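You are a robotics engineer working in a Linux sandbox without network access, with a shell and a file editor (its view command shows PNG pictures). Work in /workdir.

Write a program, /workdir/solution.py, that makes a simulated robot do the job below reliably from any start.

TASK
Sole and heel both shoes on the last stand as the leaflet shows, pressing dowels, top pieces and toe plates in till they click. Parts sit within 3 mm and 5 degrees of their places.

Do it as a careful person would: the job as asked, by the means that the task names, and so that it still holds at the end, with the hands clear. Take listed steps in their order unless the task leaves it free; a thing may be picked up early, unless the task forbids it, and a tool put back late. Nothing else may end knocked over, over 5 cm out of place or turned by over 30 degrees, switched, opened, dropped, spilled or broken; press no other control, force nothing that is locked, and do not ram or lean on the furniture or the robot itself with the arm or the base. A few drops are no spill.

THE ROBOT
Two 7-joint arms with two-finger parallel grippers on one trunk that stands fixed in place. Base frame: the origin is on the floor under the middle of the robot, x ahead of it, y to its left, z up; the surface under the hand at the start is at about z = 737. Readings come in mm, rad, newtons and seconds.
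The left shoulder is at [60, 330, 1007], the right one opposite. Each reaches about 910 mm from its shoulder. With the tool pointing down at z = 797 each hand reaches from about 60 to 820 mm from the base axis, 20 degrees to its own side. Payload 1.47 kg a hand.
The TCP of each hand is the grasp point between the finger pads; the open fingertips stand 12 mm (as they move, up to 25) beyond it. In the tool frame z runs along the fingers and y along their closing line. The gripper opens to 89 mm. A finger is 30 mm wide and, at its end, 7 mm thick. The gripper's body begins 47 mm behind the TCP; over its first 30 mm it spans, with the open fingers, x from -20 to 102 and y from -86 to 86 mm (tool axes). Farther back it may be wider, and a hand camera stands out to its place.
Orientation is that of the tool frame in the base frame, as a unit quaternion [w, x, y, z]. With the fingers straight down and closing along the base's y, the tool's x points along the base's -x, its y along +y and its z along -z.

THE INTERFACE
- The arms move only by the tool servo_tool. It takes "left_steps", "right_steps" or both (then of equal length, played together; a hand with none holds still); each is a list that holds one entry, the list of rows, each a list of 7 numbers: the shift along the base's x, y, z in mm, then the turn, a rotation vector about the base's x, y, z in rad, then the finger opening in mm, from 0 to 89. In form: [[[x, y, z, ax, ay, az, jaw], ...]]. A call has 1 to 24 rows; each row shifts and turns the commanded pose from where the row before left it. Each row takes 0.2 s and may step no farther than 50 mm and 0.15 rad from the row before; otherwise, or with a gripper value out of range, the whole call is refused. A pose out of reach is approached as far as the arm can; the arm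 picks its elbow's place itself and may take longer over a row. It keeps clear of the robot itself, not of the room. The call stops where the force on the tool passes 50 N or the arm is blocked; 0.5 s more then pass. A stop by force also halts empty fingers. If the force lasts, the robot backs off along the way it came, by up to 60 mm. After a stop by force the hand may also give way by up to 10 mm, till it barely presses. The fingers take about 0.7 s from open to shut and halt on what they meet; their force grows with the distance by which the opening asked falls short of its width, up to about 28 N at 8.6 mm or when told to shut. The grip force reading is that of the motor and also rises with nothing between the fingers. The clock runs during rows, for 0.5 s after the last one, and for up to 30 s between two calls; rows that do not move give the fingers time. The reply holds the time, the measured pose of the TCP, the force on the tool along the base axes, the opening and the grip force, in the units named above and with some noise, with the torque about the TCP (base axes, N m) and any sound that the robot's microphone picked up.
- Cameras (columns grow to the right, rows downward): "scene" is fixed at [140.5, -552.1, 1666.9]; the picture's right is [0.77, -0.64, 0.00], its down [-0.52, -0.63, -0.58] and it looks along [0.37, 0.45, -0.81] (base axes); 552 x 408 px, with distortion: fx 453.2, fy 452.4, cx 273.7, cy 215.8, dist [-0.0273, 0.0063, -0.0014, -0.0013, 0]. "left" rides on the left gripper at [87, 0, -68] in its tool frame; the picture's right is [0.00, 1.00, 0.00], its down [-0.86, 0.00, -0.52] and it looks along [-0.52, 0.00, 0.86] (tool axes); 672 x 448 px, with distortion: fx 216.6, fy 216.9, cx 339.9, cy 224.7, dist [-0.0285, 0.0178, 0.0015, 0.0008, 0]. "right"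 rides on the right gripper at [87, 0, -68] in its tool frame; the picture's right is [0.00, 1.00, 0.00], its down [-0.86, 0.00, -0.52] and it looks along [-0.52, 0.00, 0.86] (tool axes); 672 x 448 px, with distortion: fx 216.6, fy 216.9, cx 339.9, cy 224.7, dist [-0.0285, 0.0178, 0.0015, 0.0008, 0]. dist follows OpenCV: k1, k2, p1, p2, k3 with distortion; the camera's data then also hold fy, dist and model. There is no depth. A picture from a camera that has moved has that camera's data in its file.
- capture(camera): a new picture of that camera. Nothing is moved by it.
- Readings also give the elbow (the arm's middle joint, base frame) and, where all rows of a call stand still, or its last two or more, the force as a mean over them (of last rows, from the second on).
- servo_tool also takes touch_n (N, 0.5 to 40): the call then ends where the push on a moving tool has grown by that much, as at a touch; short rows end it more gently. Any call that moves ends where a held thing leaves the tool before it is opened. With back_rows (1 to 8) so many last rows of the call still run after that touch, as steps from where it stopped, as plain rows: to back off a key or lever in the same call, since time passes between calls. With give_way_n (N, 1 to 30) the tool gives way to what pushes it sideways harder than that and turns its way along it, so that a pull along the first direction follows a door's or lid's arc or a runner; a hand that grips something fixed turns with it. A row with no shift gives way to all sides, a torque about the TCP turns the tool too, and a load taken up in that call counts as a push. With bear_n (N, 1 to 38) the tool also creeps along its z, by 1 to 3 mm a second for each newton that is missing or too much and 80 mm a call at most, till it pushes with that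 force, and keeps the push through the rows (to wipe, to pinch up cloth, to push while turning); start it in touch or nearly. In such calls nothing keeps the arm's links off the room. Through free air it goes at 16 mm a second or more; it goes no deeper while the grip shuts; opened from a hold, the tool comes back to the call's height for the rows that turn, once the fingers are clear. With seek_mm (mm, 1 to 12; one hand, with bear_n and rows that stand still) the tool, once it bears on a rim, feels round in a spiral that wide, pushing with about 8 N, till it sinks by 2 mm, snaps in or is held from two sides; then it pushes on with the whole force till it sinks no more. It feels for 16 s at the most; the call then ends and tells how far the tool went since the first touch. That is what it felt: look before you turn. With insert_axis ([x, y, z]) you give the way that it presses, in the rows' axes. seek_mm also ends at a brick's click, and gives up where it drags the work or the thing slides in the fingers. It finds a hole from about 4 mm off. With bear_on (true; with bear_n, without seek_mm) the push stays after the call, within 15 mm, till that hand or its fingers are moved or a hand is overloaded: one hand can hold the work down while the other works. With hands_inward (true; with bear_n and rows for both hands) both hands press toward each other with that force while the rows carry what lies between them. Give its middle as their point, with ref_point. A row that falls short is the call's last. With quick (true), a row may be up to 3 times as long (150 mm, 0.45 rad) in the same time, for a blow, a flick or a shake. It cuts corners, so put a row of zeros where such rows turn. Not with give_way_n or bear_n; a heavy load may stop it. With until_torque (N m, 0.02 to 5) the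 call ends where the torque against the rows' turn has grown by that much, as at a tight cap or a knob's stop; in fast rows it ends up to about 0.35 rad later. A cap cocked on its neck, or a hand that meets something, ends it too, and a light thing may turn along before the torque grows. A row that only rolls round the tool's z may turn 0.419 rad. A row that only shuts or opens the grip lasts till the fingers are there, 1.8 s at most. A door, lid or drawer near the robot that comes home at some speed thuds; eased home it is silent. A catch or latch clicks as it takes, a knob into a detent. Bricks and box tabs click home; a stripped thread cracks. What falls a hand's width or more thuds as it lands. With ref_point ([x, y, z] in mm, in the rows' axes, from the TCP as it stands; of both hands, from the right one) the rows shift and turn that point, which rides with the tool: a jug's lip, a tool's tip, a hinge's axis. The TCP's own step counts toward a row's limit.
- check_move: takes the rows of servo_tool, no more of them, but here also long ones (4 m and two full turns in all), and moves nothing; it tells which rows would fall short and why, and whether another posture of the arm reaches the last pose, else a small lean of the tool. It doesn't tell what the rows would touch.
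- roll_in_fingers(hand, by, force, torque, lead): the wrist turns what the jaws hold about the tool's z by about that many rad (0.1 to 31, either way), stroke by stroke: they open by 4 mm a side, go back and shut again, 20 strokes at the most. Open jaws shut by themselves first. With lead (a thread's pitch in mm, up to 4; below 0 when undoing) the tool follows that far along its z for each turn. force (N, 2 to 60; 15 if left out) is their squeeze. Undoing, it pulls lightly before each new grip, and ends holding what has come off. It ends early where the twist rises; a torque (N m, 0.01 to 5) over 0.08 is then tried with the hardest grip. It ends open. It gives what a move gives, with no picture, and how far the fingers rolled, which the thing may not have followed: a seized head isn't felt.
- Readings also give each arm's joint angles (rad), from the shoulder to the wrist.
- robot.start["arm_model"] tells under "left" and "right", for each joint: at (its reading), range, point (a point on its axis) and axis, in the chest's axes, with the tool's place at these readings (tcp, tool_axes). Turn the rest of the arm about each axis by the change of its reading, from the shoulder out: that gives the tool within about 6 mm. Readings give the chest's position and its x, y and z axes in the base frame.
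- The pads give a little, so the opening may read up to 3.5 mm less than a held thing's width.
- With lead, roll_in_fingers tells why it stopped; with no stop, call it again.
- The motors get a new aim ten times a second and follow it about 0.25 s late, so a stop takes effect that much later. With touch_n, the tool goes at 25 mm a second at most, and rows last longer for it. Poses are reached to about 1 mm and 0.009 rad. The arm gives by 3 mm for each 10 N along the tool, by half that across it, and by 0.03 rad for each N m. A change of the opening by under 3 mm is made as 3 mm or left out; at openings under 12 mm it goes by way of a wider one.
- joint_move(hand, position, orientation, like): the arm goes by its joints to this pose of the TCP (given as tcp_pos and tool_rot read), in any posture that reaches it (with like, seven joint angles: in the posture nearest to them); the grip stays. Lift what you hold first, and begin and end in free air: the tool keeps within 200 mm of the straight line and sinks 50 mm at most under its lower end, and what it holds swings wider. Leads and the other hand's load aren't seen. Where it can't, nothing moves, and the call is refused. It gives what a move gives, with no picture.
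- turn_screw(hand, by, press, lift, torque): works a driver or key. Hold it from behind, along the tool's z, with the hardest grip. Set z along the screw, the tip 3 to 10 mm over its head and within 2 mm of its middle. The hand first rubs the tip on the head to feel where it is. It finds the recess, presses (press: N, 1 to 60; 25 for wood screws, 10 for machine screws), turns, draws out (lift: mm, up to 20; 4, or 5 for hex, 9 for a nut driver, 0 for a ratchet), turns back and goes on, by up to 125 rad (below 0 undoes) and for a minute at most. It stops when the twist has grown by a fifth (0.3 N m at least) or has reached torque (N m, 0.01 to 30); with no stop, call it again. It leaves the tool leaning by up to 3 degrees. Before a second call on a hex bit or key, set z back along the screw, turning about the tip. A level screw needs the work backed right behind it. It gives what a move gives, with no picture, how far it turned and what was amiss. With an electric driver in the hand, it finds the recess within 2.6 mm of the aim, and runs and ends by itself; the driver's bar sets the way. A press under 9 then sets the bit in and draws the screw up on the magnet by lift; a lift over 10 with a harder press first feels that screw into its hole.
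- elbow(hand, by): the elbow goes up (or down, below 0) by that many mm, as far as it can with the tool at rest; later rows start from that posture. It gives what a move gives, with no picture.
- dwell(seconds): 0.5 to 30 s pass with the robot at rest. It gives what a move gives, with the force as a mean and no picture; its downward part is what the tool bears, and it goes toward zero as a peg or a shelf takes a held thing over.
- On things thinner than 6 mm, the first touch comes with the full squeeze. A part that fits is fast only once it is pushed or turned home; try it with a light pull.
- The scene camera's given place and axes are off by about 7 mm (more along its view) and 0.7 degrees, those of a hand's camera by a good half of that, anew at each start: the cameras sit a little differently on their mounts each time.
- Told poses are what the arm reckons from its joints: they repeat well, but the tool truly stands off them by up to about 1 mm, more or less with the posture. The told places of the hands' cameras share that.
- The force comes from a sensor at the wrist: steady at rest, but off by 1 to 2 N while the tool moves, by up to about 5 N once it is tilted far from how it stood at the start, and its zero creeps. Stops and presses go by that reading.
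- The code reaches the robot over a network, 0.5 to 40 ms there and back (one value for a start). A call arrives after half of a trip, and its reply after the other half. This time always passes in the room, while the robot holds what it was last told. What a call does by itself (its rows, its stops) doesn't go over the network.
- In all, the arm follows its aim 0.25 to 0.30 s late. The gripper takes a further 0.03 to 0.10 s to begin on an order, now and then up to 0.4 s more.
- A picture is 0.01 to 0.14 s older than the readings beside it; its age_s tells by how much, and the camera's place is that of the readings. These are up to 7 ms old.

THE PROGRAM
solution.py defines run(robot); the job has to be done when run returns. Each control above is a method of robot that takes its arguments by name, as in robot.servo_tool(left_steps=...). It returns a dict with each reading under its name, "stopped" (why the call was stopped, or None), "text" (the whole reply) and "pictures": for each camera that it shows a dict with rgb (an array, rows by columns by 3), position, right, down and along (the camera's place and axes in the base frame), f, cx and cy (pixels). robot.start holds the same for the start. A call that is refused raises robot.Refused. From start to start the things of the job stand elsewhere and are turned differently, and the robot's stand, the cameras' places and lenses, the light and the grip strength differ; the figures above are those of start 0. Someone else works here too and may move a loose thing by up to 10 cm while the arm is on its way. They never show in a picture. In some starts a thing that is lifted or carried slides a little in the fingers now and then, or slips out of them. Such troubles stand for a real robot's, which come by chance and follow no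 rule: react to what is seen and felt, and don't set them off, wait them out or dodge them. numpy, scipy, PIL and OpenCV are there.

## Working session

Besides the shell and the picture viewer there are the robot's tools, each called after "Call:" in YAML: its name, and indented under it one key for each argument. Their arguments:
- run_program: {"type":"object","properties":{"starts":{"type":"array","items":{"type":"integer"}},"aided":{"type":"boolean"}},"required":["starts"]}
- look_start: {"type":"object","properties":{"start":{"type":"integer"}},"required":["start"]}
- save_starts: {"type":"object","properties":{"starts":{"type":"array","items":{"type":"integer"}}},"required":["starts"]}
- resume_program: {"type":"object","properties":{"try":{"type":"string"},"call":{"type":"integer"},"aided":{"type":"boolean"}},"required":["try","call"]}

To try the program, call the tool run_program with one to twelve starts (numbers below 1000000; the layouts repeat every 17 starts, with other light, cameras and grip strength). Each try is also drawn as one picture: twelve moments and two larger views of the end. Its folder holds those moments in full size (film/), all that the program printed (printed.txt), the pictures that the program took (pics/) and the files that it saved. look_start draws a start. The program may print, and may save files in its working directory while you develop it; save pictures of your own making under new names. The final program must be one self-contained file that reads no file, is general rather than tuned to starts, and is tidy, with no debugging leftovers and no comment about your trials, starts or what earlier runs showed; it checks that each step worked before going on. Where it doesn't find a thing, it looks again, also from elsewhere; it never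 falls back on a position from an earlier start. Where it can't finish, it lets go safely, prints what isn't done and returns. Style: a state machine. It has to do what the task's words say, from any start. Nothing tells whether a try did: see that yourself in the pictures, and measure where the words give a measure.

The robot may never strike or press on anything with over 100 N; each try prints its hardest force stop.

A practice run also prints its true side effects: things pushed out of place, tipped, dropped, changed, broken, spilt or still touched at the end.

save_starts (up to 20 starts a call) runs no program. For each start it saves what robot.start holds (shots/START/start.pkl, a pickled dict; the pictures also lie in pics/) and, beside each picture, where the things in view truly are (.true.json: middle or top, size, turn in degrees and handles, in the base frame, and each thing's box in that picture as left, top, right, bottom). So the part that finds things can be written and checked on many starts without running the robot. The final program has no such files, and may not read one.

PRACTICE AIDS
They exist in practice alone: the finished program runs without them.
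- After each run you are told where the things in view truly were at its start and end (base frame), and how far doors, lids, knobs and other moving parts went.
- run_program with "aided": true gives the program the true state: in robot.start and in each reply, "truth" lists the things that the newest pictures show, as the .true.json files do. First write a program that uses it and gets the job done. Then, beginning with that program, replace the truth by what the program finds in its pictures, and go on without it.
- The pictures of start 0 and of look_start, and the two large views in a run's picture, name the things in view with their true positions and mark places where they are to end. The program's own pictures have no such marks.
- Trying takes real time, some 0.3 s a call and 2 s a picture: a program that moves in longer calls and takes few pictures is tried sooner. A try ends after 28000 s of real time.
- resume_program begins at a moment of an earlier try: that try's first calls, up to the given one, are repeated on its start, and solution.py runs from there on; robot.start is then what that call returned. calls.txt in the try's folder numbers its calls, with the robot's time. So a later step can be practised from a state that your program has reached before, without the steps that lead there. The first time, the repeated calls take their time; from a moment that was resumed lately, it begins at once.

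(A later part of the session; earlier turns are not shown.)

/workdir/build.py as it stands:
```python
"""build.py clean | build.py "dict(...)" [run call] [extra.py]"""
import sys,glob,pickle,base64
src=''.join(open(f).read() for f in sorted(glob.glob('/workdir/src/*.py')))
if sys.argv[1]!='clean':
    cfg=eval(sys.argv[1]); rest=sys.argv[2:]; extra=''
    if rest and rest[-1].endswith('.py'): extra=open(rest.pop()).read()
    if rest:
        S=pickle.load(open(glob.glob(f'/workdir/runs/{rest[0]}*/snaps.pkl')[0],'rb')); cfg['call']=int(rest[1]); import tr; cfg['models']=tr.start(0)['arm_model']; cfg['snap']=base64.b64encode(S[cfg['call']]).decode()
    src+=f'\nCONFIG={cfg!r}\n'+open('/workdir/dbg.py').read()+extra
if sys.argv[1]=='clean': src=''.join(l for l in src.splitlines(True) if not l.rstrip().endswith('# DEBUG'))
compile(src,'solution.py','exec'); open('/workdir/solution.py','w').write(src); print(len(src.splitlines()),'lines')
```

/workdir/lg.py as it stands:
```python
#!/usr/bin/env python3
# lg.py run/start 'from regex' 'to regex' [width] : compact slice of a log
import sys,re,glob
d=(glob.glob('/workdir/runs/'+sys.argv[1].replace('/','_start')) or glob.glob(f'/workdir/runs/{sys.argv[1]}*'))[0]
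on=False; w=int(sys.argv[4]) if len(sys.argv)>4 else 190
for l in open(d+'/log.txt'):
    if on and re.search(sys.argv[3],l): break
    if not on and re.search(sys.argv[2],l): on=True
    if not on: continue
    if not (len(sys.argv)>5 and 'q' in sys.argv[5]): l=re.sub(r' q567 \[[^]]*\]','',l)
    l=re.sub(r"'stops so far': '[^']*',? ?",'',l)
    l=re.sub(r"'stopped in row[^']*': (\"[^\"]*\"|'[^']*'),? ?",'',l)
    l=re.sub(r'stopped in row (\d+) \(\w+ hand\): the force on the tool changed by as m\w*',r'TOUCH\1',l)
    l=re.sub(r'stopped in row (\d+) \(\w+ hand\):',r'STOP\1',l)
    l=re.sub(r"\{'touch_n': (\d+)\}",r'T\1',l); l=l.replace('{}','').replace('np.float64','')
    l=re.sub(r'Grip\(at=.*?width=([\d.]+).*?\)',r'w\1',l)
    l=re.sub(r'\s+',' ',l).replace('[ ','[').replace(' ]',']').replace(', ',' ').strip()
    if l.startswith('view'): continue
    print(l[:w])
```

```bash
cd /workdir && ./lg.py 056_start78 '== plan \[7\]' '== next_step \[7\]' 200 | grep "== plan\|== insert\|== align\|>>>\|^plan\|locate dowel" | head -70; grep -l "w8.0" runs/05*/log.txt | while read f; do grep -H "HOLD . [0-9]* 8 " $f; done | head -20; grep -n "^DOWEL = " -A8 src/b_shapes.py
```

```text
== plan [7] dowel left call 245 real 629
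plan right cost 188 w8.0 (False 180 32 0) pick [669.4 -294.68 783.67] yaw 141.6 tilt 148.0 put [566.33 121.97 896.07] yaw 124.8 tilt 122.0
>>> HOLD r 188 8 (0 180 32 0)
== align [7] dowel left call 256 real 684
== insert [7] dowel left call 257 real 685
>>> seek 14.1
>>> short dowel 3.3
>>> Setback: the dowel does not go in
locate dowel v[49 50] 1.8s [465.12 288.88 746.77] yaw -20.5 tilt 90.0
== plan [7] dowel left call 272 real 720
plan left cost 127 w8.0 (False 180 32 0) pick [457.73 302.09 771.68] yaw 119.2 tilt 148.0 put [550. 167.25 896.07] yaw -85.2 tilt 122.0
>>> HOLD l 127 8 (0 180 32 0)
== align [7] dowel left call 281 real 763
== insert [7] dowel left call 282 real 764
>>> wiggle 5.9
>>> short dowel 5.2
>>> before 5.5
>>> pressed 1 38 -2.4
runs/051_start56/log.txt:>>> HOLD r 152 8 (0, 180, 32, 0) 
runs/051_start56/log.txt:>>> HOLD l 134 8 (0, 180, 32, 0) 
runs/053_start69/log.txt:>>> HOLD l 154 8 (0, 0, -32, 0) 
runs/056_start78/log.txt:>>> HOLD l 95 8 (0, 0, 0, 0) 
runs/056_start78/log.txt:>>> HOLD r 188 8 (0, 180, 32, 0) 
runs/056_start78/log.txt:>>> HOLD l 127 8 (0, 180, 32, 0) 
250:DOWEL = Solid("dowel", [(circle(0, 0, r), z) for r, z in ((2.6, 20), (4, 18.5), (4, -18.5), (2.6, -20))],
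251-              Colour((0.52, 0.06, 0.1), (0.22, 0.13, 0.9)),
252-              [Grip((0, 0, 20), 90, 0, 8.0, 16.0, 0), Grip((4, 0, 12), 90, 90, 8.0, 8.3, 20)],
253-              (0, 90, 180, 270),
254-              [frame(yaw=yaw, roll=roll) for yaw in range(0, 360, 30) for roll in (0, 180)])
255-BRASS = Colour((1.2, 0.62, 0.1), (0.6, 0.36, 1.5), 1.0,
256-               [Colour((0.5, 0.38, 0.8), (0.25, 0.14, 0.6)), Colour((0.12, 0.05, 1.1), (0.2, 0.2, 0.45)),
257-                Colour((1.35, 0.8, -1.4), (0.6, 0.42, 0.8))])
258-TOE_PLATE = Solid("toe plate", [(outline(PLATE_OUTLINE), z) for z in (0, -4)], BRASS,
```

```bash
cd /workdir && for r in 051_start56 053_start69; do grep -B3 "HOLD . [0-9]* 8 (0, [0-9]*, -*32" runs/$r/log.txt | grep "== plan"; done; python3 build.py "dict(state='find', cap=1300, stop=8)" 056_start78 245
```

```text
== plan [7] dowel left call 262 real 577
== plan [7] dowel left call 260 real 615
2445 lines
```

Call:
resume_program:
  try: "056_start78"
  call: 245

```text
start 78: the program ran to its end; ended at 596 s after 31 calls; force stops 1, the hardest at 50 N; side effects: none; picture: runs/064_start78/film.png
truly, at the start (base frame, mm): steel shank middle [585.0, -346.0, 764.0], turned 6.0 degrees; cork filler middle [646.0, -276.0, 764.0], turned 6.0 degrees; leather sole middle [625.0, -90.0, 772.0], turned 6.0 degrees; dark heel lift middle [534.0, -200.0, 765.0], turned 6.0 degrees; pale heel lift middle [733.0, -180.0, 765.0], turned 6.0 degrees; dark heel lift middle [634.0, -190.0, 765.0], turned 6.0 degrees; steel shank middle [531.0, 525.0, 764.0], turned 14.0 degrees; cork filler middle [612.0, 480.0, 764.0], turned 14.0 degrees; leather sole middle [656.0, 298.0, 772.0], turned 14.0 degrees; dark heel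 lift middle [533.0, 371.0, 765.0], turned 14.0 degrees; pale heel lift middle [727.0, 420.0, 765.0], turned 14.0 degrees; dark heel lift middle [630.0, 395.0, 765.0], turned 14.0 degrees; heel dowel middle [677.0, -335.0, 773.0], turned 6.0 degrees; heel dowel middle [722.0, -330.0, 773.0], turned 6.0 degrees; rubber top piece middle [543.0, -288.0, 766.0], turned 6.0 degrees; toe plate middle [633.0, -398.0, 752.0], turned -17.0 degrees
truly, at the end (base frame, mm): steel shank middle [618.0, 27.0, 873.0], turned 5.0 degrees; cork filler middle [693.0, 33.0, 881.0], turned 6.0 degrees; leather sole middle [624.0, -92.0, 772.0], turned 5.0 degrees; dark heel lift middle [532.0, -200.0, 765.0], turned 5.0 degrees; pale heel lift middle [732.0, -183.0, 765.0], turned 5.0 degrees; dark heel lift middle [632.0, -192.0, 765.0], turned 5.0 degrees; steel shank middle [608.0, 146.0, 873.0], turned 5.0 degrees; cork filler middle [683.0, 153.0, 881.0], turned 4.0 degrees; leather sole middle [656.0, 298.0, 772.0], turned 14.0 degrees; dark heel lift middle [533.0, 371.0, 765.0], turned 14.0 degrees; pale heel lift middle [727.0, 420.0, 765.0], turned 14.0 degrees; dark heel lift middle [630.0, 395.0, 765.0], turned 14.0 degrees; heel dowel middle [552.0, 143.0, 875.0], turned 140.0 degrees; heel dowel middle [532.0, 20.0, 875.0], turned 43.0 degrees; rubber top piece middle [540.0, -288.0, 766.0], turned 5.0 degrees; toe plate middle [633.0, -398.0, 752.0], turned -17.0 degrees
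HOLD r 188 8 (0, 180, 32, 0) 
tap 10.3
wiggle 8.4
seek 5.2
short dowel 3.7
before 5.3
pressed 1 42 -1.6
calls 276 pics 3 real 497
```

```bash
cd /workdir && python3 build.py "dict(state='find', cap=1300, stop=8)" 051_start56 262; ./lg.py 051_start56 '== plan \[7\]' '== next_step \[7\]' 200 | grep "== plan\|== insert\|== align\|>>>\|^plan\|locate dowel" | head -20
```

```text
2445 lines
== plan [7] dowel left call 218 real 452
plan left cost 71 w8.0 (False 0 0 0) pick [655.13 429.31 799.36] yaw 0.0 tilt 180.0 put [485.55 40.92 907.52] yaw -0.2 tilt 180.0
== align [7] dowel left call 229 real 475
== insert [7] dowel left call 230 real 476
>>> short dowel 7.1
>>> before -6.5
>>> Setback: the dowel does not go home
locate dowel v[43 44] 5.8s [501.48 48.02 871.03] yaw -95.2 tilt 90.0
== plan [7] dowel left call 245 real 505
plan right cost 152 w8.0 (False 180 32 0) pick [486.74 53.05 895.67] yaw -179.9 tilt 147.0 put [497.93 19.29 893.57] yaw 119.8 tilt 122.0
>>> HOLD r 152 8 (0 180 32 0)
>>> Setback: the dowel is not where it was
locate dowel v[46 47] 2.4s [501.18 47.9 871.5] yaw -98.3 tilt 92.1
== plan [7] dowel left call 262 real 577
plan left cost 134 w8.0 (False 180 32 0) pick [515.16 44.83 896.89] yaw -2.7 tilt 149.9 put [485.65 65.83 893.57] yaw -90.2 tilt 122.0
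>>> HOLD l 134 8 (0 180 32 0)
== align [7] dowel left call 270 real 630
== insert [7] dowel left call 271 real 631
>>> short dowel 7.1
>>> before -6.9
```

Call:
resume_program:
  try: "051_start56"
  call: 262

```text
start 56: the program ran to its end; ended at 722 s after 67 calls; force stops 2, the hardest at 61 N; side effects: none; picture: runs/065_start56/film.png
truly, at the start (base frame, mm): steel shank middle [484.0, -445.0, 761.0], turned 5.0 degrees; cork filler middle [545.0, -377.0, 761.0], turned 5.0 degrees; leather sole middle [527.0, -190.0, 770.0], turned 5.0 degrees; dark heel lift middle [435.0, -299.0, 763.0], turned 5.0 degrees; pale heel lift middle [634.0, -281.0, 763.0], turned 5.0 degrees; dark heel lift middle [534.0, -290.0, 763.0], turned 5.0 degrees; steel shank middle [564.0, 448.0, 761.0], turned -10.0 degrees; cork filler middle [619.0, 374.0, 761.0], turned -10.0 degrees; leather sole middle [749.0, 155.0, 762.0], turned -179.0 degrees; dark heel lift middle [502.0, 307.0, 763.0], turned -10.0 degrees; pale heel lift middle [699.0, 271.0, 763.0], turned -10.0 degrees; dark heel lift middle [600.0, 289.0, 763.0], turned -10.0 degrees; heel dowel middle [576.0, -435.0, 771.0], turned 5.0 degrees; heel dowel middle [621.0, -431.0, 771.0], turned 5.0 degrees; rubber top piece middle [442.0, -387.0, 764.0], turned 5.0 degrees; toe plate middle [543.0, -504.0, 750.0], turned 148.0 degrees
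truly, at the end (base frame, mm): steel shank middle [541.0, -79.0, 871.0], turned 0.0 degrees; cork filler middle [617.0, -79.0, 878.0], turned 0.0 degrees; leather sole middle [527.0, -190.0, 770.0], turned 5.0 degrees; dark heel lift middle [435.0, -299.0, 763.0], turned 5.0 degrees; pale heel lift middle [634.0, -281.0, 763.0], turned 5.0 degrees; dark heel lift middle [534.0, -290.0, 763.0], turned 5.0 degrees; steel shank middle [542.0, 42.0, 871.0], turned -1.0 degrees; cork filler middle [617.0, 40.0, 878.0], turned 0.0 degrees; leather sole middle [749.0, 155.0, 762.0], turned -179.0 degrees; pale heel lift middle [699.0, 271.0, 763.0], turned -10.0 degrees; dark heel lift middle [600.0, 289.0, 763.0], turned -10.0 degrees; heel dowel middle [485.0, -79.0, 872.0], turned 13.0 degrees; heel dowel middle [455.0, -79.0, 872.0], turned 37.0 degrees; rubber top piece middle [442.0, -387.0, 764.0], turned 5.0 degrees; toe plate middle [543.0, -504.0, 750.0], turned 148.0 degrees; heel dowel middle [486.0, 41.0, 872.0], turned 135.0 degrees
HOLD l 134 8 (0, 180, 32, 0) 
tap 8.9
wiggle 8.6
seek 7.5
short dowel 4.0
before -5.7
Setback: the dowel does not go home
HOLD l 140 8 (0, 180, 32, 0) 
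tap 10.4
wiggle 8.9
seek 5.3
short dowel 2.7
before 4.4
pressed 1 38 -1.6
calls 329 pics 8 real 600
```

```bash
cd /workdir && ./lg.py 065_start56 '== approach \[7\]' '== next_step \[7\]' 200 | grep -v "fit mat" | head -90
```

```text
== approach [7] dowel left call 262 real 421
plan left cost 134 w8.0 (False 180 32 0) pick [515.16 44.83 896.89] yaw -2.7 tilt 149.9 put [485.65 65.83 893.57] yaw -90.2 tilt 122.0
>>> HOLD l 134 8 (0 180 32 0)
#263 t552 l 15 [29.81 -91.29 6.58] j21 -> [498.7 -14.4 962.1] F [0.2 -1.1 0.0] o 20.3 g 0.1 E-1/1/636
fit dowel v[1] q0.75 s1.00 [497.66 48.44 871.15] yaw -123.4 tilt 87.8 d [-3.52 0.53 -0.35] [-0.02 -0.12 0.3]
#265 t554 l 7 [23.82 57.55 -46.22] j21 -> [522.6 43.7 916.4] F [0.4 -1.1 0.2] o 20.3 g 0.1 E1/2/618
fit dowel v[1 2] q0.76 s1.00 [498.52 48.23 870.03] yaw -147.3 tilt 84.8 d [0.86 -0.21 -1.12] [-0.2 -2.96 -1.43]
== grasp [7] dowel left call 266 real 434
#267 t556 l 7 [-11.51 1.52 -20.05] j21 T5 -> [511.2 45.3 897.2] F [0.3 -0.7 2.1] o 20.3 g 0.1 E1/2/591
#268 t557 l 3 [-0.09 -0.18 -0.63] j21 T5 -> [511.1 44.4 897.1] F [-0.4 0.0 2.7] o 20.3 g 0.1 E1/2/591
#269 t558 l 3 [-0.03 0.36 -0.57] j21 T5 -> [511.1 44.7 897.1] F [-1.3 -0.2 3.9] o 20.3 g 0.2 E1/1/591
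#270 t560 l 3 [-0.03 0.18 -0.57] j21 T5 -> [511.1 44.7 897.1] F [-1.8 0.0 5.9] o 20.3 g 0.1 E1/1/591
#271 t561 l 3 [-0.03 0.18 -0.57] j21 T5 -> [511.1 44.8 897.0] F [-1.7 -0.1 5.7] o 20.3 g 0.0 E1/2/590
#272 t563 l 5 [0. 0. 0.] j0 -> [510.8 44.5 896.1] F [-1.4 -2.1 4.2] o 7.5 g 27.8 E1/2/590
#273 t564 l 5 [-0.26 -0.5 29.96] j0 -> [510.8 45.3 923.9] F [0.4 -0.8 -0.1] o 7.5 g 27.3 E0/1/597
== carry [7] dowel left call 273 real 441
#274 t570 l 23 [-25.09 21.39 -7.19] j0 -> [486.6 66.9 917.2] F [-0.5 -1.1 -2.0] o 7.5 g 28.0 E-2/9/385
== align [7] dowel left call 274 real 446
fit shoes v[3] q0.87 s0.86 [455.61 41.09 867.21] yaw -0.3 tilt 0.5 d [0.09 -0.12 1.05] [-0.34 0.4 -0.12]
== insert [7] dowel left call 275 real 447
#276 t571 l 4 [-0.27 0.01 -12.4] j0 T6 -> [486.9 67.3 904.9] F [-0.9 -1.2 -1.9] o 7.5 g 28.1 E-2/10/385
#277 t572 l 3 [-0.55 -0.29 -0.17] j0 T6 -> [485.5 67.1 905.4] F [-0.8 -0.9 -2.0] o 7.5 g 28.0 E-2/10/384
#278 t573 l 3 [0.29 -0.17 -0.47] j0 T6 -> [486.5 66.7 904.7] F [-0.8 -1.2 -2.1] o 7.5 g 27.7 E-2/11/385
#279 t574 l 3 [-0.31 0.07 -0.05] j0 T6 -> [485.4 67.0 904.4] F [-0.8 -0.9 -2.1] o 7.5 g 28.0 E-2/10/384
#280 t576 l 3 [0.35 -0.11 0.13] j0 T6 -> [485.6 67.0 904.1] F [-0.5 -1.1 -1.9] o 7.5 g 28.1 E-2/10/384
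#281 t578 l 8 [0. 0. -7.5] j0 T4 -> [485.8 66.8 898.0] F [-1.5 -0.8 0.8] o 7.5 g 28.1 E-2/11/384
>>> tap 8.9
#282 t579 l 7 [-1.7 1.05 -11.] j0 T8 -> [486.0 66.7 897.6] F [-0.7 -1.1 -1.5] o 8.1 g 26.9 E-3/12/384 TOUCH5
#283 t581 l 7 [-1.72 1.17 -11.49] j0 T8 -> [485.3 67.0 897.7] F [-0.7 -0.7 -1.1] o 8.1 g 27.6 E-2/10/382 TOUCH5
>>> wiggle 8.6
#284 t583 l 10 [0. 0. 0.] j0 {'bear_n': 11 'give_way_n': 1} -> [485.9 65.2 895.9] F [-1.6 -1.3 10.3] o 8.1 g 28.0 E-3/13/384
#285 t586 l 10 [0. 0. 0.] j0 {'bear_n': 1 'give_way_n': 1} -> [484.8 64.8 896.6] F [0.3 -1.6 2.6] o 8.1 g 27.9 E-3/12/382
>>> seek 7.5
#286 t603 l 3 [0. 0. 0.] j0 {'bear_n': 10 'seek_mm': 2} -> [485.3 64.6 892.8] F [0.5 -1.2 8.7] o 7.5 g 27.7 E-3/14/390 {'the left tool went since the first touch': [0.3 -0.3 -3.7] }
#287 t605 l 10 [0. 0. 0.] j0 {'bear_n': 1 'give_way_n': 1} -> [484.7 64.1 893.1] F [-0.5 -1.4 1.8] o 7.5 g 28.4 E-3/13/388
>>> short dowel 4.0
== release [7] dowel left call 287 real 483
#288 t607 l 5 [0. 0. 0.] j21 -> [484.9 63.9 892.3] F [-0.6 -1.2 -2.0] o 21.3 g 0.0 E-3/13/389
#289 t608 l 4 [0.21 -0.13 25.] j21 -> [484.6 63.6 917.2] F [-0.7 -1.1 -1.9] o 21.3 g 0.0 E-2/10/389
== press [7] dowel left call 289 real 486
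#290 t610 l 3 [0. 0. 15.26] j21 -> [484.6 63.7 933.0] F [-0.5 -1.1 -1.8] o 21.3 g 0.0 E-2/7/391
#291 t616 l 23 [1.37 -22.48 3.46] j0 -> [487.2 42.2 936.7] F [0.2 0.2 -0.2] o 0.0 g 20.8 E-3/13/475
#292 t617 l 5 [0. 0. -4.] j0 -> [487.2 42.1 933.3] F [0.4 0.4 -0.3] o 0.0 g 21.6 E-3/13/474
#293 t620 l 11 [-0.98 -0.7 -20.67] j0 T4 -> [486.3 40.6 912.8] F [0.4 0.5 -0.2] o 0.0 g 21.0 E-4/15/466
>>> before -5.7
#294 t621 l 3 [0. 0. 14.] j0 -> [485.8 40.6 926.9] F [0.3 0.1 -0.4] o 0.0 g 20.8 E-3/13/470
>>> Setback: the dowel does not go home
== recover [7] dowel left call 294 real 494
== find [7] dowel left call 294 real 494
== search [7] dowel left call 294 real 494
#295 t623 l 5 [-39.95 13.24 30.27] j89 -> [445.8 54.2 956.9] F [0.4 0.9 -0.9] o 88.9 g 0.0 E3/16/356
#297 t625 l 8 [-11.85 -0.2 -7.22] j89 -> [433.6 54.2 950.2] F [0.8 1.4 -0.6] o 88.9 g 0.1 E5/25/333
locate top piece v[4 5] 2.3s
locate dowel v[4 5] 2.1s [489.24 24.19 869.1] yaw 19.9 tilt 90.3
== find [7] dowel left call 298 real 502
== plan [7] dowel left call 298 real 502
== approach [7] dowel left call 298 real 521
plan left cost 140 w8.0 (False 180 32 0) pick [494.25 10.06 894.1] yaw -70.7 tilt 148.3 put [485.65 65.83 893.57] yaw -90.2 tilt 122.0
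>>> HOLD l 140 8 (0 180 32 0)
#299 t652 l 12 [5.76 -53.44 14.44] j21 -> [439.2 0.2 963.7] F [1.1 0.1 0.7] o 20.8 g 0.1 E-16/37/590
fit dowel v[6] q0.92 s1.00 [489.64 24.86 869.45] yaw -36.4 tilt 90.1 d [0.4 0.67 0.35] [0.43 0.15 -0.58]
#301 t654 l 7 [59.21 -0.93 -50.49] j21 -> [499.6 -1.2 913.6] F [1.1 0.4 0.5] o 20.8 g 0.0 E-18/32/615
fit dowel v[6 7] q0.93 s1.00 [489.51 24. 870.23] yaw 98.7 tilt 89.4 d [-0.13 -0.86 0.78] [-0.7 -0.24 -0.13]
== grasp [7] dowel left call 302 real 537
#303 t656 l 6 [-4.82 10.94 -18.14] j21 T5 -> [494.5 9.5 895.8] F [1.4 0.2 0.6] o 20.8 g 0.2 E-17/37/597
#304 t657 l 3 [-0.12 0.26 -0.3] j21 T5 -> [494.6 9.6 895.7] F [1.2 0.0 1.9] o 20.8 g 0.0 E-16/36/597
#305 t658 l 3 [-0.18 0.2 -0.24] j21 T5 -> [494.1 10.1 895.8] F [0.9 0.6 2.3] o 20.8 g 0.1 E-17/37/598
#306 t659 l 3 [0.12 -0.1 -0.3] j21 T5 -> [493.8 10.0 895.8] F [0.8 0.4 1.9] o 20.8 g 0.1 E-17/37/598
#307 t660 l 3 [0.3 -0.04 -0.3] j21 T5 -> [494.3 9.8 895.8] F [1.1 0.3 3.0] o 20.8 g 0.0 E-17/37/596
#308 t662 l 5 [0. 0. 0.] j0 -> [494.6 9.9 894.4] F [1.0 0.3 0.6] o 7.5 g 28.2 E-17/37/597
#309 t664 l 5 [0.3 -0.03 29.1] j0 -> [494.6 10.2 923.8] F [1.2 0.0 0.8] o 7.5 g 27.5 E-17/35/604
== carry [7] dowel left call 309 real 544
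#310 t668 l 17 [-9.14 56.13 -7.11] j0 -> [485.6 66.5 917.0] F [-0.7 -1.2 -1.9] o 7.5 g 27.9 E-6/25/381
== align [7] dowel left call 310 real 547
fit shoes v[8] q0.87 s0.86 [455.43 41.06 867.19] yaw -0.4 tilt 0.5 d [-0.08 -0.21 0.99] [-0.3 0.43 -0.15]
== insert [7] dowel left call 311 real 548
#312 t670 l 4 [0.03 -0.03 -12.3] j0 T6 -> [485.5 66.2 904.8] F [-0.9 -1.1 -1.8] o 7.5 g 28.0 E-7/32/382
#313 t672 l 8 [0. 0. -7.5] j0 T4 -> [485.7 66.2 899.5] F [-0.5 -1.6 -1.2] o 7.5 g 28.1 E-8/34/382 TOUCH8
>>> tap 10.4
#314 t673 l 8 [-1.83 1.25 -13.42] j0 T8 -> [485.5 66.9 898.1] F [-1.0 -1.2 -0.8] o 7.5 g 28.1 E-8/35/381 TOUCH5
#315 t675 l 7 [-1.63 0.55 -12.02] j0 T8 -> [485.6 66.8 898.0] F [-0.7 -1.3 -1.0] o 7.5 g 28.0 E-8/35/384 TOUCH4
>>> wiggle 8.9
#316 t677 l 10 [0. 0. 0.] j0 {'bear_n': 11 'give_way_n': 1} -> [486.1 67.2 894.3] F [-1.4 -0.4 10.3] o 7.5 g 27.7 E-9/39/385
#317 t680 l 10 [0. 0. 0.] j0 {'bear_n': 1 'give_way_n': 1} -> [485.5 67.0 894.4] F [-1.1 -1.1 1.7] o 7.5 g 28.1 E-8/38/384
>>> seek 5.3
#318 t697 l 3 [0. 0. 0.] j0 {'bear_n': 10 'seek_mm': 2} -> [484.7 66.5 891.2] F [2.6 -2.6 5.6] o 7.5 g 27.8 E-8/35/379 {'the left tool went since the first touch': [-0.8 -0.4 -3.1] }
#319 t700 l 10 [0. 0. 0.] j0 {'bear_n': 1 'give_way_n': 1} -> [485.4 66.3 891.8] F [1.1 -2.4 0.9] o 7.5 g 28.5 E-8/36/385
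>>> short dowel 2.7
== release [7] dowel left call 319 real 582
#320 t701 l 5 [0. 0. 0.] j21 -> [484.1 66.0 891.7] F [-2.2 -0.6 2.2] o 20.8 g 0.1 E-8/37/385
```

```bash
cd /workdir && cp -r src src_v13 && python3 build.py "dict(cap=1300)"
```

```text
2445 lines
```

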